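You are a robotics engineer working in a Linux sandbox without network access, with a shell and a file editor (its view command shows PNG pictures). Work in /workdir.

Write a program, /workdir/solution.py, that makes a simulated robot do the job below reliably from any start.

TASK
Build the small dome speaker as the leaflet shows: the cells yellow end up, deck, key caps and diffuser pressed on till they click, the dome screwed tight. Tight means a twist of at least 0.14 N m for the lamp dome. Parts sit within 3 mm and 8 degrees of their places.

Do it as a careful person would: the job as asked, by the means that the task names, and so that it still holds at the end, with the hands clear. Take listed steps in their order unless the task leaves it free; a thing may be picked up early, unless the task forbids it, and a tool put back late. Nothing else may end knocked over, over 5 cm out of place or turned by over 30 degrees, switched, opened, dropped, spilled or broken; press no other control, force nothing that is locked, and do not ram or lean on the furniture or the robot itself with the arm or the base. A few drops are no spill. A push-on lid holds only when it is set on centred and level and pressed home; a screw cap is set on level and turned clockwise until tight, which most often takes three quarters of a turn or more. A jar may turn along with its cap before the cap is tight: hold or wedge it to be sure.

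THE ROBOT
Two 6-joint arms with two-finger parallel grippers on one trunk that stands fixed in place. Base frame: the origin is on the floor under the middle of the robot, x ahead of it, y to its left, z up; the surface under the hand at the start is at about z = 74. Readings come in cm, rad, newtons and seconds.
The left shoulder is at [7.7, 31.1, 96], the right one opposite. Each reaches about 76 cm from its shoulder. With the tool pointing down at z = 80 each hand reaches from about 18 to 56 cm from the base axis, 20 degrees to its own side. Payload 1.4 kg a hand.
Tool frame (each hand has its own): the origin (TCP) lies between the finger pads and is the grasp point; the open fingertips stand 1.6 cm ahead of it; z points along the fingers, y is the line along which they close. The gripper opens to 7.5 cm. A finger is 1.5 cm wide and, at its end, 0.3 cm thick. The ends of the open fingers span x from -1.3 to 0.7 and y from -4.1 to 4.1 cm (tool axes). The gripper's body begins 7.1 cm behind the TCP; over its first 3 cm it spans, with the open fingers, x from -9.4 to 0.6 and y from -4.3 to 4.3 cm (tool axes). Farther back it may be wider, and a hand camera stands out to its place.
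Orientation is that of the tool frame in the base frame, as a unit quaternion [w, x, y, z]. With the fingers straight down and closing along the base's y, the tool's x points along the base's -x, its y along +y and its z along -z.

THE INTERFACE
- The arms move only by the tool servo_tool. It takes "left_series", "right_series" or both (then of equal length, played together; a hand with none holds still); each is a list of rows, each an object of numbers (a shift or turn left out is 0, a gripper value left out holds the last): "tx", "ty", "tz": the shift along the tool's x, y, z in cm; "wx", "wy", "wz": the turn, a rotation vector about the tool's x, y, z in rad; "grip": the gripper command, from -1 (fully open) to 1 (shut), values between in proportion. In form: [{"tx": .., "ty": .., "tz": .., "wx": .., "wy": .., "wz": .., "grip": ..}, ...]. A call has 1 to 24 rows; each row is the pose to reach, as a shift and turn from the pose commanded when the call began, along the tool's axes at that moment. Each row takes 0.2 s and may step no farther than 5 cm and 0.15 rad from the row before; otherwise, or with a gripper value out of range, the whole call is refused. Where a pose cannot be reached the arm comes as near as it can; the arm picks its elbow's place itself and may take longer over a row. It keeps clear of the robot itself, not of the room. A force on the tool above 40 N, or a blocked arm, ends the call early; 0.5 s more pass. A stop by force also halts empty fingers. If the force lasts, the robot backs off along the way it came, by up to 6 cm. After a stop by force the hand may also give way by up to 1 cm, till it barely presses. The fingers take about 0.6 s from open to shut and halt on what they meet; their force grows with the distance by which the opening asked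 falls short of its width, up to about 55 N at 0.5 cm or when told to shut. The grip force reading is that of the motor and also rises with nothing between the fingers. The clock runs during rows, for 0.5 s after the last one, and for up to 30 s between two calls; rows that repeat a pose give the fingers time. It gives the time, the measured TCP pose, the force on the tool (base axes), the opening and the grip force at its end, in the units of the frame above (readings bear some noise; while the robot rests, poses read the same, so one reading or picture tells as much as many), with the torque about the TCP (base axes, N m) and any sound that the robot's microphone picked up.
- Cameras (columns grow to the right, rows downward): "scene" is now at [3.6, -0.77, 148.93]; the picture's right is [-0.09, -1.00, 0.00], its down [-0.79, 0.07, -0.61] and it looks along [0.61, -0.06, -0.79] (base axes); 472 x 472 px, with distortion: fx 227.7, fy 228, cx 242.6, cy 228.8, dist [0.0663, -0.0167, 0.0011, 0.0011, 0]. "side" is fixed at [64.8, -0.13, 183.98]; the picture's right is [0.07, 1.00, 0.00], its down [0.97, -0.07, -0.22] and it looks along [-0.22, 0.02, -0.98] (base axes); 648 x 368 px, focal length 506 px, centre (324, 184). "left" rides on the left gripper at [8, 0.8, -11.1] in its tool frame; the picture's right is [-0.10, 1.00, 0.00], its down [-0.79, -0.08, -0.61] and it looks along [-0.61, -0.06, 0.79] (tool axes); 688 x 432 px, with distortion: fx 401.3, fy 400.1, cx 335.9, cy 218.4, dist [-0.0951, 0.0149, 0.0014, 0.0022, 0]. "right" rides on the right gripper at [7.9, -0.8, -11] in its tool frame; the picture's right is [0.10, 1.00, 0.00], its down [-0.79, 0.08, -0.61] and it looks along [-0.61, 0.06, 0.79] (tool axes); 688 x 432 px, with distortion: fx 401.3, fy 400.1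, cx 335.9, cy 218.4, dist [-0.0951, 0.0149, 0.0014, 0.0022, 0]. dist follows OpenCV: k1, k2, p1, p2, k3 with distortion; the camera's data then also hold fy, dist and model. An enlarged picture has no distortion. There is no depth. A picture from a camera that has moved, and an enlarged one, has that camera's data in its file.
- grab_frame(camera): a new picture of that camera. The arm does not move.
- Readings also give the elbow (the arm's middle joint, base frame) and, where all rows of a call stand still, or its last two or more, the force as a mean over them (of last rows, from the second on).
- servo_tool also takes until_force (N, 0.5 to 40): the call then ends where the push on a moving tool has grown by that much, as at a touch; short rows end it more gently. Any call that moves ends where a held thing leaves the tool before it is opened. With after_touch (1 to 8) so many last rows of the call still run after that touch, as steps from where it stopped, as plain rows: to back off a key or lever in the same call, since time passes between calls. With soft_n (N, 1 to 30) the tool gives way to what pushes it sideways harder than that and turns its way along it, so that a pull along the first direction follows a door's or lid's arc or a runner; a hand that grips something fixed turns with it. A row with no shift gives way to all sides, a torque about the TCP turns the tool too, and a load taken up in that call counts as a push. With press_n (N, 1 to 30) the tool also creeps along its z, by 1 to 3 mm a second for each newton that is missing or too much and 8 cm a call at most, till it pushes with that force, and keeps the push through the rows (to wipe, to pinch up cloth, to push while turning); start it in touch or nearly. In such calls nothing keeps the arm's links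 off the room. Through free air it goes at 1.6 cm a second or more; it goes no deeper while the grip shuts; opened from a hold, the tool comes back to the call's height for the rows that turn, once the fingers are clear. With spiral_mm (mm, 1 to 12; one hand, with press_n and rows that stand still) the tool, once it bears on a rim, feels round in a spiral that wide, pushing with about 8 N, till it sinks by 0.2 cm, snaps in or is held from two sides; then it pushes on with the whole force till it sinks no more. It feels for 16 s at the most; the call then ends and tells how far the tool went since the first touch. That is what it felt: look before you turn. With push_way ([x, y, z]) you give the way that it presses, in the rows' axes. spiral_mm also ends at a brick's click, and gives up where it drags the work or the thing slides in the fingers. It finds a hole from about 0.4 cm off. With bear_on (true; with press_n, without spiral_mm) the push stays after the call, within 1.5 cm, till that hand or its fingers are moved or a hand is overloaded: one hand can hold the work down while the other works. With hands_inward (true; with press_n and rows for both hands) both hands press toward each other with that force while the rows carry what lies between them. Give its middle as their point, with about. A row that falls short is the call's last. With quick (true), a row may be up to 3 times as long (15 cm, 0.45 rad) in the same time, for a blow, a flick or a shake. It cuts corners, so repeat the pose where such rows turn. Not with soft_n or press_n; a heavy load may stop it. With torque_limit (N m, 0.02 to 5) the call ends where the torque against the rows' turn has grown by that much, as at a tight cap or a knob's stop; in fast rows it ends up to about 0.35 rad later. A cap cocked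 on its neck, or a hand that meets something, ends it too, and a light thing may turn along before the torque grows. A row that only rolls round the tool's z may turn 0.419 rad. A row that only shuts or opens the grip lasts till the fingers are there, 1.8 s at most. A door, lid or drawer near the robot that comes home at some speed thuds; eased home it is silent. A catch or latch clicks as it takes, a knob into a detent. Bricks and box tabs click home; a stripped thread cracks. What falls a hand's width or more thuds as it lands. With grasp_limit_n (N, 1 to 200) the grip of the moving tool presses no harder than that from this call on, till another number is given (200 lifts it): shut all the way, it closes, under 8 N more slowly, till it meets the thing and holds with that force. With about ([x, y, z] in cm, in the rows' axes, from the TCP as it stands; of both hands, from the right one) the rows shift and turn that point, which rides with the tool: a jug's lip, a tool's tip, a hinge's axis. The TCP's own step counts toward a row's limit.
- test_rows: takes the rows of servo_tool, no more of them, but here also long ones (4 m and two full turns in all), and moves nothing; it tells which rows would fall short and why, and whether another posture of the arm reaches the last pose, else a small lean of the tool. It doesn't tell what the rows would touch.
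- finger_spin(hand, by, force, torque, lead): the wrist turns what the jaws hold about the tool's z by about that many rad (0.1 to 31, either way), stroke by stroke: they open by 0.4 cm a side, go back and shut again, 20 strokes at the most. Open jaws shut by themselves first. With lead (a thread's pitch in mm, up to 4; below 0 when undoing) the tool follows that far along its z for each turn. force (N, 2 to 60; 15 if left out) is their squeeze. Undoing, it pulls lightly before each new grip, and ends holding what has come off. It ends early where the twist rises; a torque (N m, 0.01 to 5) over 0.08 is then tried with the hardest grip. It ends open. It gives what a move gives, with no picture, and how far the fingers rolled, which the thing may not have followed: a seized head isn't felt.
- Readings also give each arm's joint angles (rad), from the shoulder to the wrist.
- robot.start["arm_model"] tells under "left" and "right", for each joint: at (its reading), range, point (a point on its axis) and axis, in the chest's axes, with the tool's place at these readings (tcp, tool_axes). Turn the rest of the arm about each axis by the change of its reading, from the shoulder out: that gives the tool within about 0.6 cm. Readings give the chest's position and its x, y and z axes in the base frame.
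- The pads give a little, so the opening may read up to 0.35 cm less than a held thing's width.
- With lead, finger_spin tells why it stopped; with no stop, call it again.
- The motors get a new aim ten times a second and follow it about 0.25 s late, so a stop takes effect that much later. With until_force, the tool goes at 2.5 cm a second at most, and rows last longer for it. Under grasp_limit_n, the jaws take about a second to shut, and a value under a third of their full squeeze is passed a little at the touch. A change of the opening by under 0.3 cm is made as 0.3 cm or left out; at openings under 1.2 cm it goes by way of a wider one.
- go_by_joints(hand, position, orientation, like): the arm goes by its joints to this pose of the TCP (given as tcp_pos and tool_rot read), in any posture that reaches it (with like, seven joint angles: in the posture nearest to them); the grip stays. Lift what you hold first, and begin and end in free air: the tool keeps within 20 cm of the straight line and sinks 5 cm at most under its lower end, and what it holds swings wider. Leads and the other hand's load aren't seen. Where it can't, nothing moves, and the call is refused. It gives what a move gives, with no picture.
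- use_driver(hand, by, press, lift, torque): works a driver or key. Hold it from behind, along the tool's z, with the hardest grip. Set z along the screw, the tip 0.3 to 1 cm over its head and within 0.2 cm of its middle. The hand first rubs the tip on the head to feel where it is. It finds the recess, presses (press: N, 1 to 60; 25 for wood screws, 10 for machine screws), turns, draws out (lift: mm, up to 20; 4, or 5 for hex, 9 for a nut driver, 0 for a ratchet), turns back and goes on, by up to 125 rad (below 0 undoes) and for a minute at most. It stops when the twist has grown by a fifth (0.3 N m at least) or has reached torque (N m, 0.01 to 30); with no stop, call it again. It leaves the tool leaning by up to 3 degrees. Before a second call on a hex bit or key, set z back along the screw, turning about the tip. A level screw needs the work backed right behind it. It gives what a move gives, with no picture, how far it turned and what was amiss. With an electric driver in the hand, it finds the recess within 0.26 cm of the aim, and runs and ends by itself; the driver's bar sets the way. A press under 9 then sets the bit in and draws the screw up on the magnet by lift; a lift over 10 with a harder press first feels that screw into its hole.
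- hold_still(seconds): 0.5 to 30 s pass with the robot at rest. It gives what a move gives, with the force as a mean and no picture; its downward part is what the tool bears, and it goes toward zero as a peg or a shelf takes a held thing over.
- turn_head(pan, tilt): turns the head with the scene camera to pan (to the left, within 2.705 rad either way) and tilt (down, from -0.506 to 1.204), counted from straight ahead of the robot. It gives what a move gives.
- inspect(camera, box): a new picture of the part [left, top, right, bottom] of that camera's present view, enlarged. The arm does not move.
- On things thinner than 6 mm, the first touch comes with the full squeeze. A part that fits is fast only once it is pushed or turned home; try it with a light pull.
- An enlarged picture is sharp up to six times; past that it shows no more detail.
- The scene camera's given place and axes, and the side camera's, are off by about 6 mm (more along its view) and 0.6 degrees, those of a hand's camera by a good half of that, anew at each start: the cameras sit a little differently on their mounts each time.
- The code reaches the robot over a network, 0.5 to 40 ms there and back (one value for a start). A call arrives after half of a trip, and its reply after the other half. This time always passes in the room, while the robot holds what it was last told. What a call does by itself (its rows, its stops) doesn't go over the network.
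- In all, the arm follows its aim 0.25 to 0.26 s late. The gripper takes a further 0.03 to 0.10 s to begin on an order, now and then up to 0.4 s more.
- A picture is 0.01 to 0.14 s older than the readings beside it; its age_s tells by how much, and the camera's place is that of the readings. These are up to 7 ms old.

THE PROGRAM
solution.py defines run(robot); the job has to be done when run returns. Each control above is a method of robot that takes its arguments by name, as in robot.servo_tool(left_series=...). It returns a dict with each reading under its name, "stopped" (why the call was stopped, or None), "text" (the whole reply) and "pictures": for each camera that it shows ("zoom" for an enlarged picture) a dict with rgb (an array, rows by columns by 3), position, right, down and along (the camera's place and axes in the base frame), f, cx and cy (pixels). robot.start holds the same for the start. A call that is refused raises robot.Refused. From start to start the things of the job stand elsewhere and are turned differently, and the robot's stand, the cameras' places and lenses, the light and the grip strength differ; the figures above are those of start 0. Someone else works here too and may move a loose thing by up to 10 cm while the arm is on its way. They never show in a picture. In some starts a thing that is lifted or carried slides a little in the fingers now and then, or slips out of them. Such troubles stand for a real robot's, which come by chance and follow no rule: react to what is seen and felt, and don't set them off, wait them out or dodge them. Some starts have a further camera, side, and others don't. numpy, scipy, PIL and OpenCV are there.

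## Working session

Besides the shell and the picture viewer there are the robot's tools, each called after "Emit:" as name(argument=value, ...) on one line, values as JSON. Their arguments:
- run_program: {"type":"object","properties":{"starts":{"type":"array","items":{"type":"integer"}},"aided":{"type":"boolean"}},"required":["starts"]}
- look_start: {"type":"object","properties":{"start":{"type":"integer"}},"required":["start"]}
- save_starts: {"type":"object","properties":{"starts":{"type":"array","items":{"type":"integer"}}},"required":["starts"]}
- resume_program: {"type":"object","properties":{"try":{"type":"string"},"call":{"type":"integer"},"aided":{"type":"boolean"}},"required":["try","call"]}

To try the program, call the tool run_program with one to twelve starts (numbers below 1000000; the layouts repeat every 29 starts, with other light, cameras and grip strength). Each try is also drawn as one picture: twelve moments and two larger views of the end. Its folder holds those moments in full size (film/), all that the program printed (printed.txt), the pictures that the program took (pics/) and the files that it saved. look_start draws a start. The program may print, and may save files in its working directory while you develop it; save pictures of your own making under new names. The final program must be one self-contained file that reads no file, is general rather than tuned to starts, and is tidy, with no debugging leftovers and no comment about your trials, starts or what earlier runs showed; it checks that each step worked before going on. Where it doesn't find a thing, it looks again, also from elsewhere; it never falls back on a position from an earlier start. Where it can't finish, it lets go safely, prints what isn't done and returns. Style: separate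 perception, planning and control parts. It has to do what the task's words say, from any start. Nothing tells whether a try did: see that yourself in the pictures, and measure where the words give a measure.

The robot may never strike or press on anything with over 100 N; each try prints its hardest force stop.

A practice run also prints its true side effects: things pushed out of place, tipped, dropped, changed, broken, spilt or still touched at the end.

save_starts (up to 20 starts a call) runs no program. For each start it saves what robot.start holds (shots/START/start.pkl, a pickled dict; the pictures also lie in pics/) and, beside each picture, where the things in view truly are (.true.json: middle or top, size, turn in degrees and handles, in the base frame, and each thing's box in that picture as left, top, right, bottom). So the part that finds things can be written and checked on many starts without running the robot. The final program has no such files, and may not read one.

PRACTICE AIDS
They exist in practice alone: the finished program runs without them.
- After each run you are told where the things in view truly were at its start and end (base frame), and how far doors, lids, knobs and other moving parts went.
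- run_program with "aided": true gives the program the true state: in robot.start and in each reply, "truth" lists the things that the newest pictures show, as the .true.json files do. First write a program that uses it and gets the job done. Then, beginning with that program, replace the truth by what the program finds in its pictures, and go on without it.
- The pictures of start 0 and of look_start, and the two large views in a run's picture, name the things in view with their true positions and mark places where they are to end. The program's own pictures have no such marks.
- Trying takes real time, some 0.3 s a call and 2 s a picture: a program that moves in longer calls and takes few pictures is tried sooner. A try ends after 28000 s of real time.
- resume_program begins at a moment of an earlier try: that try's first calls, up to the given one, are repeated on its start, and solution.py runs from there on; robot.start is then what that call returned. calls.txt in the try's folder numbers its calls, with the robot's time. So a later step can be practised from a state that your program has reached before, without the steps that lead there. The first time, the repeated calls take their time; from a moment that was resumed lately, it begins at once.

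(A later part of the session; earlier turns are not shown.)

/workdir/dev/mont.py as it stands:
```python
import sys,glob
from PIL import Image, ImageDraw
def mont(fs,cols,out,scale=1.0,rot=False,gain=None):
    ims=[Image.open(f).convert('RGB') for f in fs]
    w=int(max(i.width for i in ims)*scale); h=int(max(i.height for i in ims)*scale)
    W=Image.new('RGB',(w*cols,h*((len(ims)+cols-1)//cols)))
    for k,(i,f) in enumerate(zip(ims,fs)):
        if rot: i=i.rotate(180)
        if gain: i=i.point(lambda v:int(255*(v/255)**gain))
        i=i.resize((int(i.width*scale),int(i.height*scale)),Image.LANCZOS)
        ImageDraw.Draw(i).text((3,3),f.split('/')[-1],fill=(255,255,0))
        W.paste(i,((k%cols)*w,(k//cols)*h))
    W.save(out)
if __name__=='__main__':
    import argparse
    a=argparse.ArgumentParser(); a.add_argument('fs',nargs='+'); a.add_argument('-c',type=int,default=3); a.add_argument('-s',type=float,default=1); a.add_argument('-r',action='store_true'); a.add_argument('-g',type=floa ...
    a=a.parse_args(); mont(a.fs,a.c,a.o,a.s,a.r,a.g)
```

Emit:
run_program(starts=[32,33,34,36,37,38,39,40,41,42,43,44], aided=true)

```text
start 32: the program ran to its end; ended at 978 s after 974 calls; force stops 0; side effects: none; picture: runs/024_start32/film.png
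truly, at the start (base frame, cm): speaker foot middle [56.6, -2.4, 79.2], turned 102.0 degrees; battery cell middle [44.7, 17.7, 76.1], turned -90.0 degrees; battery cell middle [44.7, 12.2, 76.1], turned -90.0 degrees; circuit board middle [54.0, 18.2, 75.1], turned -65.0 degrees; spacer sleeve middle [44.7, 28.7, 75.2], turned -90.0 degrees; spacer sleeve middle [44.7, 23.2, 75.2], turned -90.0 degrees; speaker driver middle [54.0, 30.2, 75.4], turned -120.0 degrees; grille sleeve middle [51.1, -45.8, 78.9], turned -104.0 degrees; lamp deck middle [54.8, -31.7, 75.4], turned -69.0 degrees; power key cap middle [46.6, -25.2, 74.9], turned -104.0 degrees; light key cap middle [45.5, -29.5, 74.9], turned -104.0 degrees; light diffuser middle [41.4, -46.5, 76.3], turned -104.0 degrees; lamp dome middle [44.7, -37.2, 77.6], turned -104.0 degrees; left speaker tray middle [50.5, 22.7, 74.7], turned -90.0 degrees; right speaker tray middle [49.8, -37.2, 74.7], turned -104.0 degrees
truly, at the end (base frame, cm): speaker foot middle [33.0, -0.6, 79.2], turned -105.0 degrees; battery cell middle [31.4, 1.1, 77.5], turned -47.0 degrees; battery cell middle [30.7, -1.4, 77.5], turned -126.0 degrees; circuit board middle [32.9, -0.7, 80.2], turned -105.0 degrees; spacer sleeve middle [33.9, 2.4, 80.5], turned -136.0 degrees; spacer sleeve middle [32.2, -3.8, 80.5], turned -137.0 degrees; speaker driver middle [33.0, -0.7, 82.3], turned -105.0 degrees; grille sleeve middle [33.0, -0.7, 79.5], turned -39.0 degrees; lamp deck middle [33.0, -0.6, 84.6], turned -105.0 degrees; power key cap middle [30.3, 2.1, 85.1], turned 10.0 degrees; light key cap middle [29.3, -1.6, 85.1], turned -81.0 degrees; light diffuser middle [33.0, -0.6, 86.4], turned -69.0 degrees; lamp dome middle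 [33.0, -0.6, 87.7], turned -40.0 degrees; right speaker tray middle [49.8, -37.2, 74.7], turned -104.0 degrees; left speaker tray middle [50.5, 22.7, 74.7], turned -90.0 degrees
The speaker is built.

start 33: the program ran to its end; ended at 964 s after 968 calls; force stops 0; side effects: none; picture: runs/024_start33/film.png
truly, at the start (base frame, cm): speaker foot middle [51.3, -21.6, 79.2], turned 77.0 degrees; battery cell middle [44.7, 7.7, 76.1], turned -90.0 degrees; battery cell middle [44.7, 2.2, 76.1], turned -90.0 degrees; circuit board middle [54.0, 8.2, 75.1], turned -65.0 degrees; spacer sleeve middle [44.7, 18.7, 75.2], turned -90.0 degrees; spacer sleeve middle [44.7, 13.2, 75.2], turned -90.0 degrees; speaker driver middle [54.0, 20.2, 75.4], turned -120.0 degrees; grille sleeve middle [55.6, -52.1, 78.9], turned -81.0 degrees; lamp deck middle [53.7, -37.8, 75.4], turned -46.0 degrees; light key cap middle [44.3, -39.2, 74.9], turned -81.0 degrees; light diffuser middle [47.0, -56.5, 76.3], turned -81.0 degrees; lamp dome middle [46.5, -46.7, 77.6], turned -81.0 degrees; right speaker tray middle [51.2, -44.7, 74.7], turned -81.0 degrees; left speaker tray middle [50.5, 12.7, 74.7], turned -90.0 degrees
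truly, at the end (base frame, cm): speaker foot middle [32.8, -0.5, 79.2], turned -97.0 degrees; battery cell middle [30.6, -1.6, 77.5], turned -117.0 degrees; battery cell middle [30.9, 1.1, 77.5], turned -20.0 degrees; circuit board middle [32.7, -0.5, 80.2], turned -97.0 degrees; spacer sleeve middle [33.1, 2.7, 80.5], turned -128.0 degrees; spacer sleeve middle [32.3, -3.7, 80.5], turned -128.0 degrees; speaker driver middle [32.8, -0.5, 82.3], turned -97.0 degrees; grille sleeve middle [32.7, -0.5, 79.5], turned -10.0 degrees; lamp deck middle [32.8, -0.5, 84.6], turned -98.0 degrees; power key cap middle [29.8, 1.8, 85.1], turned -99.0 degrees; light key cap middle [29.3, -2.0, 85.1], turned -28.0 degrees; light diffuser middle [32.8, -0.5, 86.4], turned -19.0 degrees; lamp dome middle [32.8, -0.5, 87.7], turned -9.0 degrees; right speaker tray middle [51.2, -44.7, 74.7], turned -81.0 degrees
The speaker is built.

start 34: the program ran to its end; ended at 965 s after 982 calls; force stops 0; side effects: none; picture: runs/024_start34/film.png
truly, at the start (base frame, cm): speaker foot middle [58.7, 3.0, 79.2], turned 27.0 degrees; battery cell middle [44.7, 22.7, 76.1], turned -90.0 degrees; battery cell middle [44.7, 17.2, 76.1], turned -90.0 degrees; circuit board middle [54.0, 23.2, 75.1], turned -65.0 degrees; spacer sleeve middle [44.7, 33.7, 75.2], turned -90.0 degrees; spacer sleeve middle [44.7, 28.2, 75.2], turned -90.0 degrees; speaker driver middle [54.0, 35.2, 75.4], turned -120.0 degrees; grille sleeve middle [54.0, -41.3, 78.9], turned -93.0 degrees; lamp deck middle [55.1, -26.9, 75.4], turned -58.0 degrees; power key cap middle [45.9, -21.8, 74.9], turned -93.0 degrees; light key cap middle [45.7, -26.3, 74.9], turned -93.0 degrees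; light diffuser middle [44.7, -43.8, 76.3], turned -93.0 degrees; lamp dome middle [46.2, -34.1, 77.6], turned -93.0 degrees; right speaker tray middle [51.3, -33.1, 74.7], turned -93.0 degrees; left speaker tray middle [50.5, 27.7, 74.7], turned -90.0 degrees
truly, at the end (base frame, cm): speaker foot middle [29.7, 1.2, 79.2], turned -72.0 degrees; battery cell middle [27.4, 1.8, 77.5], turned 158.0 degrees; battery cell middle [28.2, -0.8, 77.5], turned -104.0 degrees; circuit board middle [29.7, 1.1, 80.2], turned -72.0 degrees; spacer sleeve middle [28.6, 4.2, 80.5], turned -145.0 degrees; spacer sleeve middle [30.7, -1.9, 80.5], turned -134.0 degrees; speaker driver middle [29.7, 1.2, 82.3], turned -72.0 degrees; grille sleeve middle [29.7, 1.1, 79.5], turned -25.0 degrees; lamp deck middle [29.7, 1.2, 84.6], turned -72.0 degrees; power key cap middle [26.0, 2.0, 85.1], turned -108.0 degrees; light key cap middle [27.1, -1.6, 85.1], turned -57.0 degrees; light diffuser middle [29.7, 1.2, 86.4], turned 2.0 degrees; lamp dome middle [29.7, 1.2, 87.7], turned -35.0 degrees; right speaker tray middle [51.3, -33.1, 74.7], turned -93.0 degrees; left speaker tray middle [50.5, 27.7, 74.7], turned -90.0 degrees
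The speaker is built.

start 36: the program ran to its end; ended at 961 s after 988 calls; force stops 0; side effects: none; picture: runs/024_start36/film.png
truly, at the start (base frame, cm): speaker foot middle [57.0, -4.2, 79.2], turned 68.0 degrees; battery cell middle [44.7, 22.7, 76.1], turned -90.0 degrees; battery cell middle [44.7, 17.2, 76.1], turned -90.0 degrees; circuit board middle [54.0, 23.2, 75.1], turned -65.0 degrees; spacer sleeve middle [44.7, 33.7, 75.2], turned -90.0 degrees; spacer sleeve middle [44.7, 28.2, 75.2], turned -90.0 degrees; speaker driver middle [54.0, 35.2, 75.4], turned -120.0 degrees; grille sleeve middle [52.3, -37.2, 78.9], turned -92.0 degrees; lamp deck middle [53.0, -22.7, 75.4], turned -57.0 degrees; power key cap middle [43.7, -17.9, 74.9], turned -92.0 degrees; light key cap middle [43.5, -22.4, 74.9], turned -92.0 degrees; light diffuser middle [43.0, -39.9, 76.3], turned -92.0 degrees; lamp dome middle [44.3, -30.2, 77.6], turned -92.0 degrees; right speaker tray middle [49.3, -29.1, 74.7], turned -92.0 degrees; left speaker tray middle [50.5, 27.7, 74.7], turned -90.0 degrees
truly, at the end (base frame, cm): speaker foot middle [31.7, -0.1, 79.2], turned -34.0 degrees; battery cell middle [29.4, -1.0, 77.5], turned -162.0 degrees; battery cell middle [31.6, -2.5, 77.5], turned -72.0 degrees; circuit board middle [31.6, 0.0, 80.2], turned -34.0 degrees; spacer sleeve middle [29.0, 1.8, 80.5], turned -152.0 degrees; spacer sleeve middle [34.2, -1.9, 80.5], turned -142.0 degrees; speaker driver middle [31.7, -0.1, 82.3], turned -34.0 degrees; grille sleeve middle [31.7, 0.0, 79.5], turned -64.0 degrees; lamp deck middle [31.7, -0.1, 84.6], turned -34.0 degrees; power key cap middle [28.2, -1.7, 85.1], turned -73.0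 degrees; light key cap middle [31.4, -3.9, 85.1], turned -14.0 degrees; light diffuser middle [31.7, -0.1, 86.4], turned -34.0 degrees; lamp dome middle [31.7, -0.1, 87.7], turned -46.0 degrees; left speaker tray middle [50.5, 27.7, 74.7], turned -90.0 degrees; right speaker tray middle [49.3, -29.1, 74.7], turned -92.0 degrees
The speaker is built.

start 37: the program ran to its end; ended at 975 s after 976 calls; force stops 0; side effects: none; picture: runs/024_start37/film.png
truly, at the start (base frame, cm): speaker foot middle [58.5, -3.8, 79.2], turned 47.0 degrees; battery cell middle [45.8, 22.7, 76.1], turned -89.0 degrees; battery cell middle [45.8, 17.2, 76.1], turned -89.0 degrees; circuit board middle [55.1, 23.3, 75.1], turned -64.0 degrees; spacer sleeve middle [45.6, 33.7, 75.2], turned -89.0 degrees; spacer sleeve middle [45.7, 28.2, 75.2], turned -89.0 degrees; speaker driver middle [54.9, 35.3, 75.4], turned -119.0 degrees; grille sleeve middle [48.9, -39.0, 78.9], turned -110.0 degrees; lamp deck middle [54.1, -25.5, 75.4], turned -75.0 degrees; power key cap middle [46.7, -18.0, 74.9], turned -110.0 degrees; light key cap middle [45.2, -22.3, 74.9], turned -110.0 degrees; light diffuser middle [39.2, -38.7, 76.3], turned -110.0 degrees; lamp dome middle [43.5, -29.8, 77.6], turned -110.0 degrees; right speaker tray middle [48.6, -30.4, 74.7], turned -110.0 degrees; left speaker tray middle [51.5, 27.7, 74.7], turned -89.0 degrees
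truly, at the end (base frame, cm): speaker foot middle [32.4, -0.8, 79.2], turned -54.0 degrees; battery cell middle [30.0, -0.9, 77.5], turned 177.0 degrees; battery cell middle [31.5, -3.0, 77.5], turned -84.0 degrees; circuit board middle [32.4, -0.8, 80.2], turned -54.0 degrees; spacer sleeve middle [30.5, 1.8, 80.5], turned -133.0 degrees; speaker driver middle [32.4, -0.8, 82.3], turned -54.0 degrees; grille sleeve middle [32.4, -0.8, 79.5], turned -21.0 degrees; lamp deck middle [32.4, -0.8, 84.6], turned -54.0 degrees; power key cap middle [28.6, -1.1, 85.1], turned -114.0 degrees; light key cap middle [30.8, -4.2, 85.1], turned -54.0 degrees; light diffuser middle [32.4, -0.8, 86.4], turned -54.0 degrees; lamp dome middle [32.4, -0.8, 87.7], turned -66.0 degrees; right speaker tray middle [48.6, -30.4, 74.7], turned -110.0 degrees; left speaker tray middle [51.5, 27.7, 74.7], turned -89.0 degrees
The speaker is built.

start 38: the program ran to its end; ended at 983 s after 1008 calls; force stops 0; side effects: none; picture: runs/024_start38/film.png
truly, at the start (base frame, cm): speaker foot middle [57.6, -6.1, 79.2], turned -161.0 degrees; battery cell middle [44.7, 22.7, 76.1], turned -90.0 degrees; battery cell middle [44.7, 17.2, 76.1], turned -90.0 degrees; circuit board middle [54.0, 23.2, 75.1], turned -65.0 degrees; spacer sleeve middle [44.7, 33.7, 75.2], turned -90.0 degrees; spacer sleeve middle [44.7, 28.2, 75.2], turned -90.0 degrees; speaker driver middle [54.0, 35.2, 75.4], turned -120.0 degrees; grille sleeve middle [52.0, -41.0, 78.9], turned -95.0 degrees; lamp deck middle [53.7, -26.6, 75.4], turned -60.0 degrees; power key cap middle [44.7, -21.2, 74.9], turned -95.0 degrees; light key cap middle [44.2, -25.7, 74.9], turned -95.0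 degrees; light diffuser middle [42.6, -43.1, 76.3], turned -95.0 degrees; lamp dome middle [44.5, -33.5, 77.6], turned -95.0 degrees; left speaker tray middle [50.5, 27.7, 74.7], turned -90.0 degrees; right speaker tray middle [49.6, -32.8, 74.7], turned -95.0 degrees
truly, at the end (base frame, cm): speaker foot middle [31.3, -0.8, 79.2], turned -95.0 degrees; battery cell middle [29.5, 0.6, 77.5], turned 137.0 degrees; battery cell middle [29.2, -2.0, 77.5], turned -122.0 degrees; circuit board middle [31.3, -0.8, 80.2], turned -95.0 degrees; spacer sleeve middle [31.6, 2.3, 80.5], turned -144.0 degrees; speaker driver middle [31.3, -0.9, 82.3], turned -95.0 degrees; grille sleeve middle [31.4, -0.9, 79.5], turned -39.0 degrees; lamp deck middle [31.3, -0.8, 84.6], turned -95.0 degrees; power key cap middle [28.2, 1.3, 85.1], turned 22.0 degrees; light key cap middle [27.9, -2.5, 85.1], turned -79.0 degrees; light diffuser middle [31.3, -0.8, 86.4], turned -28.0 degrees; lamp dome middle [31.3, -0.8, 87.7], turned -48.0 degrees; left speaker tray middle [50.5, 27.7, 74.7], turned -90.0 degrees; right speaker tray middle [49.6, -32.8, 74.7], turned -95.0 degrees
4 the right hand has no free way
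8 the right hand has no free way
12 the right hand has no free way
16 the right hand has no free way
20 the right hand has no free way
24 the right hand has no free way
28 the right hand has no free way
The speaker is built.

start 39: the program ran to its end; ended at 978 s after 1009 calls; force stops 0; side effects: none; picture: runs/024_start39/film.png
truly, at the start (base frame, cm): speaker foot middle [55.1, -11.0, 79.2], turned -83.0 degrees; battery cell middle [44.7, 17.7, 76.1], turned -90.0 degrees; battery cell middle [44.7, 12.2, 76.1], turned -90.0 degrees; circuit board middle [54.0, 18.2, 75.1], turned -65.0 degrees; spacer sleeve middle [44.7, 28.7, 75.2], turned -90.0 degrees; spacer sleeve middle [44.7, 23.2, 75.2], turned -90.0 degrees; speaker driver middle [54.0, 30.2, 75.4], turned -120.0 degrees; grille sleeve middle [55.6, -44.7, 78.9], turned -83.0 degrees; lamp deck middle [54.2, -30.2, 75.4], turned -48.0 degrees; power key cap middle [44.3, -26.9, 74.9], turned -83.0 degrees; light key cap middle [44.8, -31.3, 74.9], turned -83.0 degrees; light diffuser middle [46.8, -48.7, 76.3], turned -83.0 degrees; lamp dome middle [46.7, -38.9, 77.6], turned -83.0 degrees; right speaker tray middle [51.5, -37.1, 74.7], turned -83.0 degrees; left speaker tray middle [50.5, 22.7, 74.7], turned -90.0 degrees
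truly, at the end (base frame, cm): speaker foot middle [32.9, -0.9, 79.2], turned -88.0 degrees; battery cell middle [31.0, -2.3, 77.5], turned -117.0 degrees; battery cell middle [30.9, 0.4, 77.5], turned 163.0 degrees; circuit board middle [32.9, -0.9, 80.2], turned -87.0 degrees; spacer sleeve middle [33.0, -4.1, 80.5], turned -148.0 degrees; spacer sleeve middle [32.8, 2.3, 80.5], turned -126.0 degrees; speaker driver middle [32.9, -0.9, 82.3], turned -88.0 degrees; grille sleeve middle [32.9, -0.9, 79.5], turned -18.0 degrees; lamp deck middle [32.9, -0.9, 84.6], turned -88.0 degrees; power key cap middle [29.5, 0.9, 85.1], turned -111.0 degrees; light key cap middle [29.7, -2.9, 85.1], turned -50.0 degrees; light diffuser middle [32.9, -0.9, 86.4], turned -50.0 degrees; lamp dome middle [32.9, -0.9, 87.7], turned -31.0 degrees; right speaker tray middle [51.5, -37.1, 74.7], turned -83.0 degrees; left speaker tray middle [50.5, 22.7, 74.7], turned -90.0 degrees
266 the spacer is not where it was
The speaker is built.

start 40: the program ran to its end; ended at 1009 s after 1031 calls; force stops 1, the hardest at 40 N; side effects: none; picture: runs/024_start40/film.png
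truly, at the start (base frame, cm): speaker foot middle [50.9, -11.8, 79.2], turned 117.0 degrees; battery cell middle [49.7, 17.7, 76.1], turned -90.0 degrees; battery cell middle [49.7, 12.2, 76.1], turned -90.0 degrees; circuit board middle [59.0, 18.2, 75.1], turned -65.0 degrees; spacer sleeve middle [49.7, 28.7, 75.2], turned -90.0 degrees; spacer sleeve middle [49.7, 23.2, 75.2], turned -90.0 degrees; speaker driver middle [59.0, 30.2, 75.4], turned -120.0 degrees; grille sleeve middle [56.5, -44.6, 78.9], turned -97.0 degrees; lamp deck middle [58.6, -30.2, 75.4], turned -62.0 degrees; light diffuser middle [47.1, -46.5, 76.3], turned -97.0 degrees; lamp dome middle [49.2, -36.9, 77.6], turned -97.0 degrees; right speaker tray middle [54.3, -36.3, 74.7], turned -97.0 degrees; left speaker tray middle [55.5, 22.7, 74.7], turned -90.0 degrees
truly, at the end (base frame, cm): speaker foot middle [32.9, -0.5, 79.2], turned -96.0 degrees; battery cell middle [30.8, -1.7, 77.5], turned -136.0 degrees; battery cell middle [31.0, 1.0, 77.5], turned -36.0 degrees; circuit board middle [32.8, -0.6, 80.2], turned -96.0 degrees; spacer sleeve middle [32.6, -3.8, 80.5], turned -146.0 degrees; spacer sleeve middle [33.2, 2.6, 80.5], turned -132.0 degrees; speaker driver middle [32.9, -0.5, 82.3], turned -96.0 degrees; grille sleeve middle [32.9, -0.5, 79.5], turned -43.0 degrees; lamp deck middle [32.9, -0.5, 84.6], turned -96.0 degrees; power key cap middle [29.8, 1.7, 85.1], turned 17.0 degrees; light key cap middle [29.4, -2.1, 85.1], turned -63.0 degrees; light diffuser middle [32.9, -0.5, 86.4], turned -23.0 degrees; lamp dome middle [32.9, -0.5, 87.7], turned -43.0 degrees; right speaker tray middle [54.3, -36.3, 74.7], turned -97.0 degrees; left speaker tray middle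 [55.5, 22.7, 74.7], turned -90.0 degrees
228 the left hand was stopped
The speaker is built.

start 41: the program ran to its end; ended at 935 s after 970 calls; force stops 0; side effects: none; picture: runs/024_start41/film.png
truly, at the start (base frame, cm): speaker foot middle [55.8, 0.0, 79.2], turned -109.0 degrees; battery cell middle [44.7, 22.7, 76.1], turned -90.0 degrees; battery cell middle [44.7, 17.2, 76.1], turned -90.0 degrees; circuit board middle [54.0, 23.2, 75.1], turned -65.0 degrees; spacer sleeve middle [44.7, 33.7, 75.2], turned -90.0 degrees; spacer sleeve middle [44.7, 28.2, 75.2], turned -90.0 degrees; speaker driver middle [54.0, 35.2, 75.4], turned -120.0 degrees; grille sleeve middle [51.3, -40.0, 78.9], turned -101.0 degrees; lamp deck middle [54.2, -25.8, 75.4], turned -66.0 degrees; power key cap middle [45.7, -19.6, 74.9], turned -101.0 degrees; light key cap middle [44.9, -24.0, 74.9], turned -101.0 degrees; light diffuser middle [41.7, -41.2, 76.3], turned -101.0 degrees; lamp dome middle [44.5, -31.8, 77.6], turned -101.0 degrees; left speaker tray middle [50.5, 27.7, 74.7], turned -90.0 degrees; right speaker tray middle [49.6, -31.5, 74.7], turned -101.0 degrees
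truly, at the end (base frame, cm): speaker foot middle [31.8, -0.8, 79.2], turned -86.0 degrees; battery cell middle [29.7, 0.4, 77.5], turned 143.0 degrees; battery cell middle [29.9, -2.3, 77.5], turned -116.0 degrees; circuit board middle [31.8, -0.9, 80.2], turned -86.0 degrees; spacer sleeve middle [31.5, 2.4, 80.5], turned -156.0 degrees; spacer sleeve middle [32.0, -4.0, 80.5], turned -146.0 degrees; speaker driver middle [31.7, -0.8, 82.3], turned -86.0 degrees; grille sleeve middle [31.8, -0.8, 79.5], turned -46.0 degrees; lamp deck middle [31.8, -0.8, 84.6], turned -86.0 degrees; power key cap middle [28.3, 0.8, 85.1], turned -137.0 degrees; light key cap middle [28.6, -2.9, 85.1], turned -67.0 degrees; light diffuser middle [31.8, -0.8, 86.4], turned -66.0 degrees; lamp dome middle [31.8, -0.8, 87.7], turned -55.0 degrees; right speaker tray middle [49.6, -31.5, 74.7], turned -101.0 degrees; left speaker tray middle [50.5, 27.7, 74.7], turned -90.0 degrees
The speaker is built.

start 42: the program ran to its end; ended at 960 s after 990 calls; force stops 0; side effects: none; picture: runs/024_start42/film.png
truly, at the start (base frame, cm): speaker foot middle [56.0, -5.7, 79.2], turned 103.0 degrees; battery cell middle [44.7, 12.7, 76.1], turned -90.0 degrees; battery cell middle [44.7, 7.2, 76.1], turned -90.0 degrees; circuit board middle [54.0, 13.2, 75.1], turned -65.0 degrees; spacer sleeve middle [44.7, 18.2, 75.2], turned -90.0 degrees; speaker driver middle [54.0, 25.2, 75.4], turned -120.0 degrees; grille sleeve middle [55.3, -49.1, 78.9], turned -86.0 degrees; lamp deck middle [54.5, -34.6, 75.4], turned -51.0 degrees; light key cap middle [45.0, -35.4, 74.9], turned -86.0 degrees; light diffuser middle [46.3, -52.8, 76.3], turned -86.0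 degrees; lamp dome middle [46.6, -43.0, 77.6], turned -86.0 degrees; left speaker tray middle [50.5, 17.7, 74.7], turned -90.0 degrees; right speaker tray middle [51.5, -41.4, 74.7], turned -86.0 degrees
truly, at the end (base frame, cm): speaker foot middle [33.3, 0.0, 79.2], turned -107.0 degrees; battery cell middle [31.8, 1.9, 77.5], turned -47.0 degrees; battery cell middle [31.0, -0.7, 77.5], turned -126.0 degrees; circuit board middle [33.3, 0.0, 80.2], turned -107.0 degrees; spacer sleeve middle [32.3, -3.1, 80.5], turned -131.0 degrees; speaker driver middle [33.2, 0.0, 82.3], turned -107.0 degrees; grille sleeve middle [33.3, 0.0, 79.5], turned -21.0 degrees; lamp deck middle [33.3, 0.0, 84.6], turned -106.0 degrees; power key cap middle [30.7, 2.8, 85.1], turned 29.0 degrees; light key cap middle [29.6, -0.9, 85.1], turned -52.0 degrees; light diffuser middle [33.3, 0.0, 86.4], turned -22.0 degrees; lamp dome middle [33.3, 0.0, 87.7], turned -21.0 degrees; right speaker tray middle [51.5, -41.4, 74.7], turned -86.0 degrees; left speaker tray middle [50.5, 17.7, 74.7], turned -90.0 degrees
The speaker is built.

start 43: the program ran to its end; ended at 956 s after 974 calls; force stops 0; side effects: none; picture: runs/024_start43/film.png
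truly, at the start (base frame, cm): speaker foot middle [51.3, -7.7, 79.2], turned -89.0 degrees; battery cell middle [44.7, 12.7, 76.1], turned -90.0 degrees; battery cell middle [44.7, 7.2, 76.1], turned -90.0 degrees; circuit board middle [54.0, 13.2, 75.1], turned -65.0 degrees; spacer sleeve middle [44.7, 23.7, 75.2], turned -90.0 degrees; spacer sleeve middle [44.7, 18.2, 75.2], turned -90.0 degrees; speaker driver middle [54.0, 25.2, 75.4], turned -120.0 degrees; grille sleeve middle [55.3, -50.1, 78.9], turned -85.0 degrees; lamp deck middle [54.4, -35.6, 75.4], turned -50.0 degrees; power key cap middle [44.5, -31.9, 74.9], turned -85.0 degrees; light key cap middle [44.9, -36.4, 74.9], turned -85.0 degrees; light diffuser middle [46.4, -53.9, 76.3], turned -85.0 degrees; lamp dome middle [46.6, -44.0, 77.6], turned -85.0 degrees; left speaker tray middle [50.5, 17.7, 74.7], turned -90.0 degrees; right speaker tray middle [51.5, -42.4, 74.7], turned -85.0 degrees; speaker leaflet middle [77.5, -16.2, 87.3], turned -84.0 degrees
truly, at the end (base frame, cm): speaker foot middle [30.7, -0.6, 79.2], turned -85.0 degrees; battery cell middle [28.6, 0.6, 77.5], turned 157.0 degrees; battery cell middle [28.9, -2.1, 77.5], turned -103.0 degrees; circuit board middle [30.7, -0.6, 80.2], turned -85.0 degrees; spacer sleeve middle [30.5, 2.6, 80.5], turned -133.0 degrees; spacer sleeve middle [31.0, -3.8, 80.5], turned -123.0 degrees; speaker driver middle [30.7, -0.6, 82.3], turned -85.0 degrees; grille sleeve middle [30.8, -0.6, 79.5], turned -28.0 degrees; lamp deck middle [30.7, -0.6, 84.6], turned -85.0 degrees; power key cap middle [27.3, 1.0, 85.1], turned -88.0 degrees; light key cap middle [27.6, -2.7, 85.1], turned -38.0 degrees; light diffuser middle [30.7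, -0.6, 86.4], turned -39.0 degrees; lamp dome middle [30.7, -0.6, 87.7], turned -28.0 degrees; right speaker tray middle [51.4, -42.4, 74.7], turned -85.0 degrees; left speaker tray middle [50.5, 17.7, 74.7], turned -90.0 degrees
The speaker is built.

start 44: the program ran to its end; ended at 1011 s after 1030 calls; force stops 0; side effects: none; picture: runs/024_start44/film.png
truly, at the start (base frame, cm): speaker foot middle [53.5, -6.0, 79.2], turned -78.0 degrees; battery cell middle [49.7, 17.7, 76.1], turned -90.0 degrees; battery cell middle [49.7, 12.2, 76.1], turned -90.0 degrees; circuit board middle [59.0, 18.2, 75.1], turned -65.0 degrees; spacer sleeve middle [49.7, 23.2, 75.2], turned -90.0 degrees; speaker driver middle [59.0, 30.2, 75.4], turned -120.0 degrees; grille sleeve middle [59.0, -43.3, 78.9], turned -90.0 degrees; lamp deck middle [59.3, -28.8, 75.4], turned -55.0 degrees; light diffuser middle [49.8, -46.2, 76.3], turned -90.0 degrees; lamp dome middle [50.8, -36.4, 77.6], turned -90.0 degrees; right speaker tray middle [55.8, -35.3, 74.7], turned -90.0 degrees; left speaker tray middle [55.5, 22.7, 74.7], turned -90.0 degrees
truly, at the end (base frame, cm): speaker foot middle [31.5, -0.1, 79.2], turned -70.0 degrees; battery cell middle [30.1, -2.0, 77.5], turned -110.0 degrees; battery cell middle [29.2, 0.5, 77.5], turned 168.0 degrees; circuit board middle [31.5, 0.0, 80.2], turned -70.0 degrees; spacer sleeve middle [32.6, -3.1, 80.5], turned -132.0 degrees; speaker driver middle [31.5, -0.1, 82.3], turned -70.0 degrees; grille sleeve middle [31.5, 0.0, 79.5], turned -41.0 degrees; lamp deck middle [31.5, -0.1, 84.6], turned -70.0 degrees; power key cap middle [27.8, 0.6, 85.1], turned -101.0 degrees; light key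 cap middle [29.1, -3.0, 85.1], turned -41.0 degrees; light diffuser middle [31.5, -0.1, 86.4], turned -22.0 degrees; lamp dome middle [31.5, -0.1, 87.7], turned -31.0 degrees; right speaker tray middle [55.8, -35.3, 74.7], turned -90.0 degrees
392 the left hand was stopped on its way
The speaker is built.
```

```bash
cd /workdir; head -40 runs/024_start38/log.txt | cut -c1-200; head -12 runs/024_start38/steps.txt | cut -c1-170; echo; grep -B12 -A8 TROUBLE runs/024_start40/log.txt | cut -c1-230; awk '$1>=218 && $1<=231' runs/024_start40/steps.txt | cut -c1-190; echo; grep -B4 -A3 TROUBLE runs/024_start44/log.txt | cut -c1-230; grep -E "find|onsp" runs/024_start44/log.txt | tail -3 | cut -c1-200
```

```text
[4 4s] travel l [25. 45. 98.] h34 t-0 miss [ 0.02  0.07 -0.16] gap 7.49
[4 4s] TROUBLE the right hand has no free way
[8 7s] travel l [25. 45. 98.] h34 t-0 miss [-0.07  0.02 -0.13] gap 7.49
[8 7s] TROUBLE the right hand has no free way
[12 10s] travel l [25. 45. 98.] h34 t-0 miss [-0.09  0.   -0.06] gap 7.49
[12 10s] TROUBLE the right hand has no free way
[16 14s] travel l [25. 45. 98.] h34 t-0 miss [-0.09  0.02 -0.05] gap 7.49
[16 14s] TROUBLE the right hand has no free way
[20 17s] travel l [25. 45. 98.] h34 t-0 miss [-0.06  0.03  0.04] gap 7.49
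[20 17s] TROUBLE the right hand has no free way
[24 20s] travel l [25. 45. 98.] h34 t-0 miss [0.01 0.06 0.16] gap 7.49
[24 20s] TROUBLE the right hand has no free way
[28 23s] travel l [25. 45. 98.] h34 t-0 miss [0.07 0.05 0.11] gap 7.49
[28 23s] TROUBLE the right hand has no free way
[32 26s] travel l [25. 45. 98.] h34 t-0 miss [0.09 0.02 0.07] gap 7.49
[34 30s] travel r [ 24. -48.  98.] h-40 t-0 miss [ 0.22  0.07 -0.08] gap 7.49
[43 31s] find board True [53.31 24.07 74.96] -65 [-0. -0.  1.] 
[43 31s] find foot True [56.9  -5.22 79.48] -160 [ 0. -0.  1.] 
[43 31s] find grille True [ 51.77 -40.18  78.7 ] -0 [-0.  0.  1.] 
[43 31s] find driver True [53.07 36.22 75.22] 61 [-0. -0.  1.] 
[43 31s] find deck True [ 53.34 -25.79  75.25] -60 [ 0. -0.  1.] 
[43 31s] find dome True [ 44.26 -32.8   77.42] 0 [-0. -0.  1.] 
[43 31s] find cell True [43.93 23.57 75.93] 0 [0. 0. 1.] 
[43 31s] find cell True [43.99 18.05 75.93] 0 [-0. -0.  1.] 
[43 31s] find spacer True [43.81 34.61 75.01] 0 [-0.  0.  1.] 
[43 31s] find spacer True [43.86 29.08 75.01] 0 [-0. -0.  1.] 
[43 31s] find red key cap True [ 44.26 -20.51  74.76] 0 [-0. -0.  1.] 
[43 31s] find yellow key cap True [ 43.88 -25.01  74.76] 0 [-0.  0.  1.] 
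[43 31s] find diffuser True [ 42.33 -42.41  76.09] -0 [-0.  0.  1.] 
[43 31s] STEP bring_foot foot
[45 55s] travel r [ 45.   -10.93  91.9 ] h26 t35 miss [-0.13 -0.11  0.3 ] gap 7.49
[46 55s] mount right True 0.74 [-0.03 -0.45 -0.02]
[47 55s]   sight p10 r foot OK sc 0.62 n 233 col 0.79 sur 15 d [ 0.67  1.43 -2.29] [-1.1 -4.4 -0.5] err [0.26 0.96 0.2 ] yaw 1.2 lean 0.2/0
[50 62s] travel r [ 53.23 -13.36  94.8 ] h61 t20 miss [-0.03  0.23  0.21] gap 7.49
[51 62s]   sight p11 r foot OK sc 0.65 n 352 col 0.77 sur 7 d [-0.08 -0.14  0.56] [ 0.3 -0.5  0.1] err [0.92 1.31 0.17] yaw 1.4 lean 0.1/0
[55 70s] travel r [49.22 -3.26 94.77] h-9 t20 miss [0.13 0.07 0.91] gap 7.49
[56 70s]   sight p12 r foot OK sc 0.67 n 434 col 0.65 sur 1 d [0.01 0.03 0.14] [-0.  -0.1 -0.1] err [0.99 1.36 0.16] yaw 1.4 lean 0.2/0
[60 79s] travel r [55.07 -5.86 87.34] h0 t24 miss [0.1  0.06 0.28] gap 1.78
[61 79s]   sight p13 r foot OK sc 0.66 n 413 col 0.84 sur 2 d [-0.12  0.04 -0.02] [-0.  -0.1  0. ] err [1.14 1.4  0.01] yaw 1.5 lean 0.1/0
[64 81s] lower r to 2.36 left 2.23 miss [-0.01 -0.25  2.23] [0.04 0.16 0.13] F [ 1.8  0.  -0.6]
1 l 1 read [26.76 45.86 96.35] lag [-0.01  0.01  0.  ] [ 0.   -0.11 -0.  ] F [0.5 0.6 0. ] T [ 0.    0.01 -0.01] gap 7.49
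2 r 1 read [ 29.66 -14.98 102.77] lag [ 0.01  0.   -0.03] [0. 0. 0.] F [ 1.5 -0.3  0.4] T [ 0.01 -0.01 -0.03] gap 7.49
3 l 7 read [24.99 45.09 97.85] lag [ 0.01  0.07 -0.15] [ 0.03 -0.11  0.47] F [2.  1.3 1.2] T [ 0.08 -0.02 -0.04] gap 7.49
4 l 1 read [24.99 45.11 97.84] lag [ 0.    0.06 -0.1 ] [ 0.02 -0.07  0.28] F [ 0.8  0.1 -0.8] T [0.02 0.02 0.  ] gap 7.49
5 l 1 read [24.99 45.11 97.84] lag [-0. -0.  0.] [ 0.  0. -0.] F [ 1.3 -0.6  0. ] T [ 0.02  0.   -0.04] gap 7.49
6 r 1 read [ 29.63 -15.02 102.74] lag [-0.01 -0.    0.  ] [0. 0. 0.] F [1.1 0.  1.5] T [-0.01  0.04 -0.01] gap 7.49
7 l 1 read [24.91 45.05 97.87] lag [-0.06  0.01 -0.13] [-0.03  0.11  0.42] F [ 0.4  0.6 -0.5] T [ 0.01 -0.03 -0.01] gap 7.49
8 l 1 read [24.91 45.05 97.87] lag [-0.04  0.01 -0.08] [-0.02  0.07  0.25] F [ 0.2 -0.5  0.2] T [ 0.01 -0.04 -0.03] gap 7.49
9 l 1 read [24.9  45.1  97.88] lag [-0.01  0.05  0.01] [ 0.03 -0.11 -0.11] F [1.1 1.3 1.1] T [ 0.   -0.01  0.04] gap 7.49
10 r 1 read [ 29.63 -15.02 102.74] lag [0. 0. 0.] [0. 0. 0.] F [0.8 1.2 0.5] T [ 0.    0.03 -0.01] gap 7.49
11 l 1 read [24.91 44.98 97.95] lag [-0.06 -0.06 -0.05] [0.04 0.25 0.05] F [1.4 1.1 0.4] T [ 0.   -0.05 -0.02] gap 7.49
12 l 1 read [24.9  45.02 97.94] lag [-0.05  0.   -0.04] [0.02 0.15 0.03] F [ 0.2 -1.  -0.8] T [0.01 0.   0.01] gap 7.49

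[203 211s]   fingers p45 r l OK sc 0.76 n 55 sur 5 d [-0.04 -0.02  0.07] [ 0.1 -0.  -0.1]
[203 211s]   sight p44 l cell OK sc 0.61 n 50 col 0.82 sur 1 d [ 0.08  0.03 -0.03] [ 0.6 -0.   0. ] err [-1.22  0.13 -0.11]  lean 0.8/0
[203 211s]   sight p45 r cell OK sc 0.61 n 55 col 0.79 sur 1 d [-0.02  0.05 -0.13] [-1.8 -0.5  0. ] err [-1.21  0.13 -0.12]  lean 0.9/0
[203 211s] DONE cell [ 0.01  0.02  0.05 -0.    0.    0.87] [('speaker foot', [32.9, -0.1, 79.2], -90.0), ('battery cell', [30.9, -1.5, 77.5], -129.0), ('battery cell', [30.9, 1.2, 77.5], -30.0), ('lamp deck', [58.6, -30.2, 75.4], 
[203 211s] STEP fit board
[207 217s] travel l [56.3  18.66 81.12] h-13 t20 miss [-0.17 -0.34  0.41] gap 3.16
[208 217s]   sight p46 l board OK sc 0.75 n 276 col 0.51 sur 3 d [0.02 0.02 0.09] [-0.5  0.   0.4] err [-1.27  0.15 -0.42] yaw 0.6 lean 0.1/0
[212 223s] travel l [57.59 18.63 78.26] h-64 t12 miss [-0.22  0.19 -0.47] gap 3.16
[213 223s]   sight p47 l board OK2 sc 0.68 n 262 col 0.35 sur 49/2 d [0.2  0.25 0.16] [-0.4  0.1 -0. ] err [-0.93  0.07 -0.33] yaw 0.6 lean 0.2/0
[224 232s] lower l to 0.98 left 0.80 miss [-0.23 -0.    0.8 ] [ 0.36  0.3  -0.21] F [ 0.6  0.1 -1. ]
[225 232s]   sight p48 l board OK2 sc 0.67 n 257 col 0.43 sur 38/0 d [ 0.18  0.21 -0.01] [-0.3  0.1  0. ] err [-0.61 -0.   -0.32] yaw 0.6 lean 0.2/0
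[228 235s] TEXT servo_tool stopped in row 2 (left hand): the force on the tool passed its limit at 40 N (the readings are from after the stop); the commanded pose is now the measured one
[228 235s] TROUBLE the left hand was stopped
[234 244s] travel l [25. 45. 98.] h34 t-0 miss [ 0.19  0.09 -0.03] gap 3.16
[237 250s] travel r [ 24. -48.  98.] h-40 t-0 miss [-0.02  0.16  0.01] gap 7.49
[244 250s]   sight p54 h speaker OK sc 0.60 n 295 col 0.79 sur 10 d [ 0.27 -0.3   0.51] [ 0.4  0.1 -0.1]
[244 250s]   sight p50 h board OK2 sc 0.82 n 97 col 0.75 sur 0 d [-0.86 -2.   -0.07] [ 0.3 -0.   0.9] err [-1.35  0.06 -0.33] yaw 0.5 lean 0.2/0
[244 250s]   sight p52 h grille OK sc 0.79 n 98 col 0.85 sur 0 d [-0.12  0.08  0.16] [-0.2  0.  -0. ] err [-0.98 -0.1  -0.48]  lean 0.1/0
[244 250s]   sight p49 h driver OK sc 0.69 n 103 col 0.90 sur 0 d [-0.05  0.04  0.06] [ 0.1  0.2 -0.3] err [-1.26  0.18 -0.51] yaw -179.9 lean 0.0/0
[244 250s]   sight p51 h deck OK sc 0.68 n 178 col 0.82 sur 0 d [-0.07 -0.05  0.07] [-0.3  0.  -0. ] err [-1.09 -0.08 -0.45] yaw 0.8 lean 0.0/0
[244 250s]   sight p52 h dome OK sc 0.66 n 39 col 0.76 sur 0 d [ 0.06 -0.04 -0.09] [-0.1  0.   0. ] err [-1.   -0.12 -0.5 ]  lean 0.0/0
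218 l 1 read [59.52 17.71 78.74] lag [-0.02  0.03 -0.07] [ 0.47  0.5  -0.05] F [ 5.1 -2.   0.7] T [0.03 0.08 0.01] gap 3.16
219 l 1 read [59.49 17.76 78.18] lag [-0.05  0.04 -0.3 ] [ 0.47  0.17 -0.12] F [ 6.8 -0.8 -0.6] T [ 0.04  0.02 -0.01] gap 3.16
220 l 1 read [59.43 17.73 78.28] lag [-0.15 -0.07  0.04] [0.48 0.14 0.13] F [ 3.  -0.4  0.3] T [ 0.01  0.05 -0.03] gap 3.16
221 l 1 read [59.54 17.78 78.18] lag [-0.1  -0.08  0.19] [ 0.23 -0.07  0.03] F [-0.3  1.   0.4] T [ 0.02  0.04 -0.03] gap 3.16
222 l 1 read [59.78 17.84 78.14] lag [ 0.13 -0.08  0.4 ] [-0.02 -0.43  0.14] F [ 1.7 -0.4 -0.8] T [0.01 0.01 0.  ] gap 3.16
223 l 1 read [59.75 17.86 78.01] lag [ 0.23 -0.14  0.47] [-0.29 -0.38  0.22] F [ 2.5 -0.6 -0.2] T [-0.01  0.04  0.01] gap 3.16
224 l 1 read [59.32 17.84 77.73] lag [-0.08 -0.19  0.32] [ 0.27 -0.05  0.04] F [ 0.6  0.1 -1. ] T [0.02 0.01 0.  ] gap 3.16
226 l 1 read [60.49 17.71 78.95] lag [ 0.64 -0.22  1.53] [-1.57 -1.21  0.32] F [-7.1  1.2  0.9] T [ 0.   -0.02 -0.03] gap 3.16
227 l 1 read [58.63 18.31 77.57] lag [-0.53  0.2   0.21] [ 0.72  0.43 -0.11] F [-24.4   4.3   4.8] T [ 0.05 -0.09  0.03] gap 3.16
228 l 2 read [57.24 18.42 76.02] lag [0. 0. 0.] [0. 0. 0.] F [-3.6  2.1  0.5] T [ 0.01  0.02 -0.02] gap 3.16
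229 l 1 read [57.94 18.25 76.71] lag [ 0.7  -0.17  0.69] [-1.34 -1.02  0.36] F [3.4 0.5 1.6] T [0.01 0.01 0.03] gap 3.16
230 r 1 read [ 23.67 -18.82  99.88] lag [-0.04 -0.02  0.07] [ 0.13 -0.17 -0.28] F [2.  0.5 2. ] T [ 0.01  0.05 -0.02] gap 7.49
231 l 7 read [55.44 18.73 80.05] lag [ 0.41 -0.18  0.37] [-0.94 -0.61  0.32] F [ 8.8 -1.5 -0.5] T [0.   0.03 0.04] gap 3.16

[388 379s] lower l to 0.00 left -0.04 miss [ 0.06 -0.07 -0.04] [ 0.12 -0.24  0.11] F [5.6 0.9 0. ]
[389 380s] clamp gap 3.28
[391 382s]   sight p79 l driver OK sc 0.57 n 307 col 0.54 sur 1 d [-0.01 -0.09  0.  ] [-0.1 -0.   0.1] err [ 2.26 -1.12 -0.23] yaw -1.3 lean 1.6/2
[392 383s] TEXT servo_tool stopped in row 1 (left hand): the held thing left the tool; the commanded pose is now the measured one
[392 383s] TROUBLE the left hand was stopped on its way
[397 390s] travel l [25. 45. 98.] h34 t-0 miss [ 0.01 -0.36 -0.37] gap 1.01
[400 396s] travel r [ 24. -48.  98.] h-40 t-0 miss [-0.06  0.1  -0.24] gap 7.51
[407 396s]   sight p85 h speaker OK sc 0.55 n 251 col 0.62 sur 7 d [-0.02 -0.38  0.49] [ 0.5 -0.2 -0.3]
[15 8s] find diffuser True [ 49.07 -45.88  76.07] -0 [-0.  0.  1.] 
[407 396s] find driver True [60.08 29.3  75.  ] -121 [-0.01 -0.01  1.  ] [([58.5, 30.4, 75.4], 0)]
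[415 410s] find driver True [60.04 29.42 75.01] -121 [ 0.   -0.01  1.  ] [([58.5, 30.4, 75.4], 0)]
```

```bash
cd /workdir; awk '$1>=204 && $1<=220' runs/024_start40/steps.txt | cut -c1-190; awk '$1>=231 && $1<=236' runs/024_start40/steps.txt | cut -c1-190; awk -F'[][ ]' '$2>=245 && $2<=275' runs/024_start40/log.txt | cut -c1-200; python3 dev/mont.py -c 2 -o /tmp/m.png runs/024_start40/ov_0208* runs/024_start40/ov_0213* runs/024_start40/ov_0225* runs/024_start40/ov_0244_50.jpg; sed -n '226,230p' runs/024_start40/calls.txt | cut -c1-300
```

```text
204 l 3 read [30.2  -2.32 88.11] lag [-0.15  0.13 -0.4 ] [0.13 0.58 0.03] F [-0.1  1.7 -1.7] T [-0.08  0.   -0.03] gap 2.46
205 l 1 read [30.25 -2.37 88.23] lag [-0.04  0.03 -0.12] [ 0.13 -0.06  0.02] F [ 1.  -1.5 -0.8] T [0.02 0.02 0.  ] gap 3.16
206 l 12 read [57.62 17.77 82.46] lag [-0.15 -0.32  0.37] [0.07 0.02 0.07] F [-3.6  0.7  0.3] T [0.03 0.02 0.02] gap 3.16
207 l 1 read [57.64 17.89 82.46] lag [-0.07 -0.07  0.22] [ 0.02  0.01 -0.07] F [-3.3  0.9  0.9] T [-0.02 -0.03  0.03] gap 3.16
209 l 10 read [59.44 18.21 80.93] lag [0.23 0.17 0.42] [-0.71 -0.46 -0.34] F [-9.6  1.8  0.4] T [ 0.08 -0.07  0.05] gap 3.16
210 l 2 read [58.96 18.05 78.47] lag [-0.28 -0.   -0.53] [0.24 0.2  0.18] F [-2.1 -0.2 -0.2] T [-0.02 -0.07 -0.02] gap 3.16
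211 l 1 read [59.02 18.15 78.52] lag [-0.11  0.1  -0.27] [ 0.12  0.13 -0.05] F [ 3.8 -1.1  0.3] T [-0.03  0.    0.03] gap 3.16
212 l 1 read [59.01 18.15 78.52] lag [-0.12  0.1  -0.27] [ 0.12  0.13 -0.05] F [ 3.8 -1.6  0. ] T [-0.05  0.02 -0.01] gap 3.16
214 l 1 read [60.08 17.82 79.41] lag [0.46 0.06 0.62] [-0.92 -0.57  0.17] F [-6.4  0.8  3.9] T [ 0.12 -0.21  0.  ] gap 3.16
215 l 1 read [58.83 18.02 78.63] lag [-0.22  0.23 -0.13] [ 0.48  0.41 -0.11] F [ 7.2 -1.3 -0.8] T [ 0.02  0.06 -0.03] gap 3.16
216 l 1 read [59.94 17.63 78.97] lag [0.21 0.08 0.16] [-0.22 -0.11 -0.05] F [ 7.1 -1.8 -1.6] T [ 0.03  0.08 -0.06] gap 3.16
217 l 1 read [59.27 17.83 78.63] lag [-0.02  0.13 -0.16] [ 0.44  0.39 -0.26] F [ 8.3 -2.5 -0.8] T [ 0.03  0.03 -0.01] gap 3.16
218 l 1 read [59.52 17.71 78.74] lag [-0.02  0.03 -0.07] [ 0.47  0.5  -0.05] F [ 5.1 -2.   0.7] T [0.03 0.08 0.01] gap 3.16
219 l 1 read [59.49 17.76 78.18] lag [-0.05  0.04 -0.3 ] [ 0.47  0.17 -0.12] F [ 6.8 -0.8 -0.6] T [ 0.04  0.02 -0.01] gap 3.16
220 l 1 read [59.43 17.73 78.28] lag [-0.15 -0.07  0.04] [0.48 0.14 0.13] F [ 3.  -0.4  0.3] T [ 0.01  0.05 -0.03] gap 3.16
231 l 7 read [55.44 18.73 80.05] lag [ 0.41 -0.18  0.37] [-0.94 -0.61  0.32] F [ 8.8 -1.5 -0.5] T [0.   0.03 0.04] gap 3.16
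233 l 19 read [26.19 45.97 98.25] lag [ 0.12  0.16 -0.01] [ 0.75 -0.57  0.85] F [ 2.   1.2 -0.2] T [ 0.   -0.02  0.  ] gap 3.16
234 l 1 read [26.2  45.98 98.24] lag [ 0.08  0.11 -0.02] [ 0.45 -0.34  0.51] F [1.5 0.3 0.5] T [-0.01 -0.04  0.  ] gap 3.16
236 r 21 read [ 24.86 -48.42  98.29] lag [-0.06  0.11  0.08] [-0.64 -0.42 -0.58] F [-1.2  2.5 -2.3] T [ 0.   -0.06  0.07] gap 7.49
[247 257s] travel r [ 22.61 -19.45  98.49] h65 t40 miss [ 0.17 -0.26  0.23] gap 7.49
[249 262s] travel l [54.76 18.39 81.29] h-13 t20 miss [0.35 0.34 0.31] gap 3.16
[250 262s]   sight p56 l board OK sc 0.75 n 270 col 0.62 sur 2 d [-0.07  0.22 -0.08] [-0.1  0.1  0.7] err [-1.26  0.09 -0.41] yaw 0.9 lean 0.3/0
[253 267s] travel l [56.02 17.98 78.3 ] h27 t8 miss [-0.25  0.08 -0.31] gap 3.16
[254 267s]   sight p57 l board OK2 sc 0.79 n 266 col 0.61 sur 42/0 d [0.2  0.31 0.09] [-0.   0.  -0.1] err [-0.9   0.06 -0.38] yaw 0.8 lean 0.3/0
[262 273s] lower l to 1.04 left 0.97 miss [-0.16  0.05  0.97] [-0.25  0.3  -0.05] F [-1.2  0.6  0.6]
[263 273s]   sight p58 l board OK sc 0.78 n 264 col 0.65 sur 11 d [0.13 0.07 0.  ] [-0.   0.1  0. ] err [-0.81 -0.   -0.38] yaw 0.8 lean 0.3/0
[271 280s] lower l to 0.00 left -0.22 miss [-0.09 -0.05 -0.22] [-0.27  0.25  0.26] F [ 2.9 -1.1  0.3]
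[272 280s] clamp gap 1.72
[274 282s]   sight p59 l board OK sc 0.76 n 233 col 0.58 sur 1 d [-0.    0.07  0.01] [ 0.2 -0.5  0.1] err [-0.64 -0.03 -0.48] yaw 1.0 lean 0.2/0
226 233.6 s servo_tool
227 234.3 s servo_tool
228 235.1 s servo_tool
229 235.8 s servo_tool
230 236.5 s servo_tool
```

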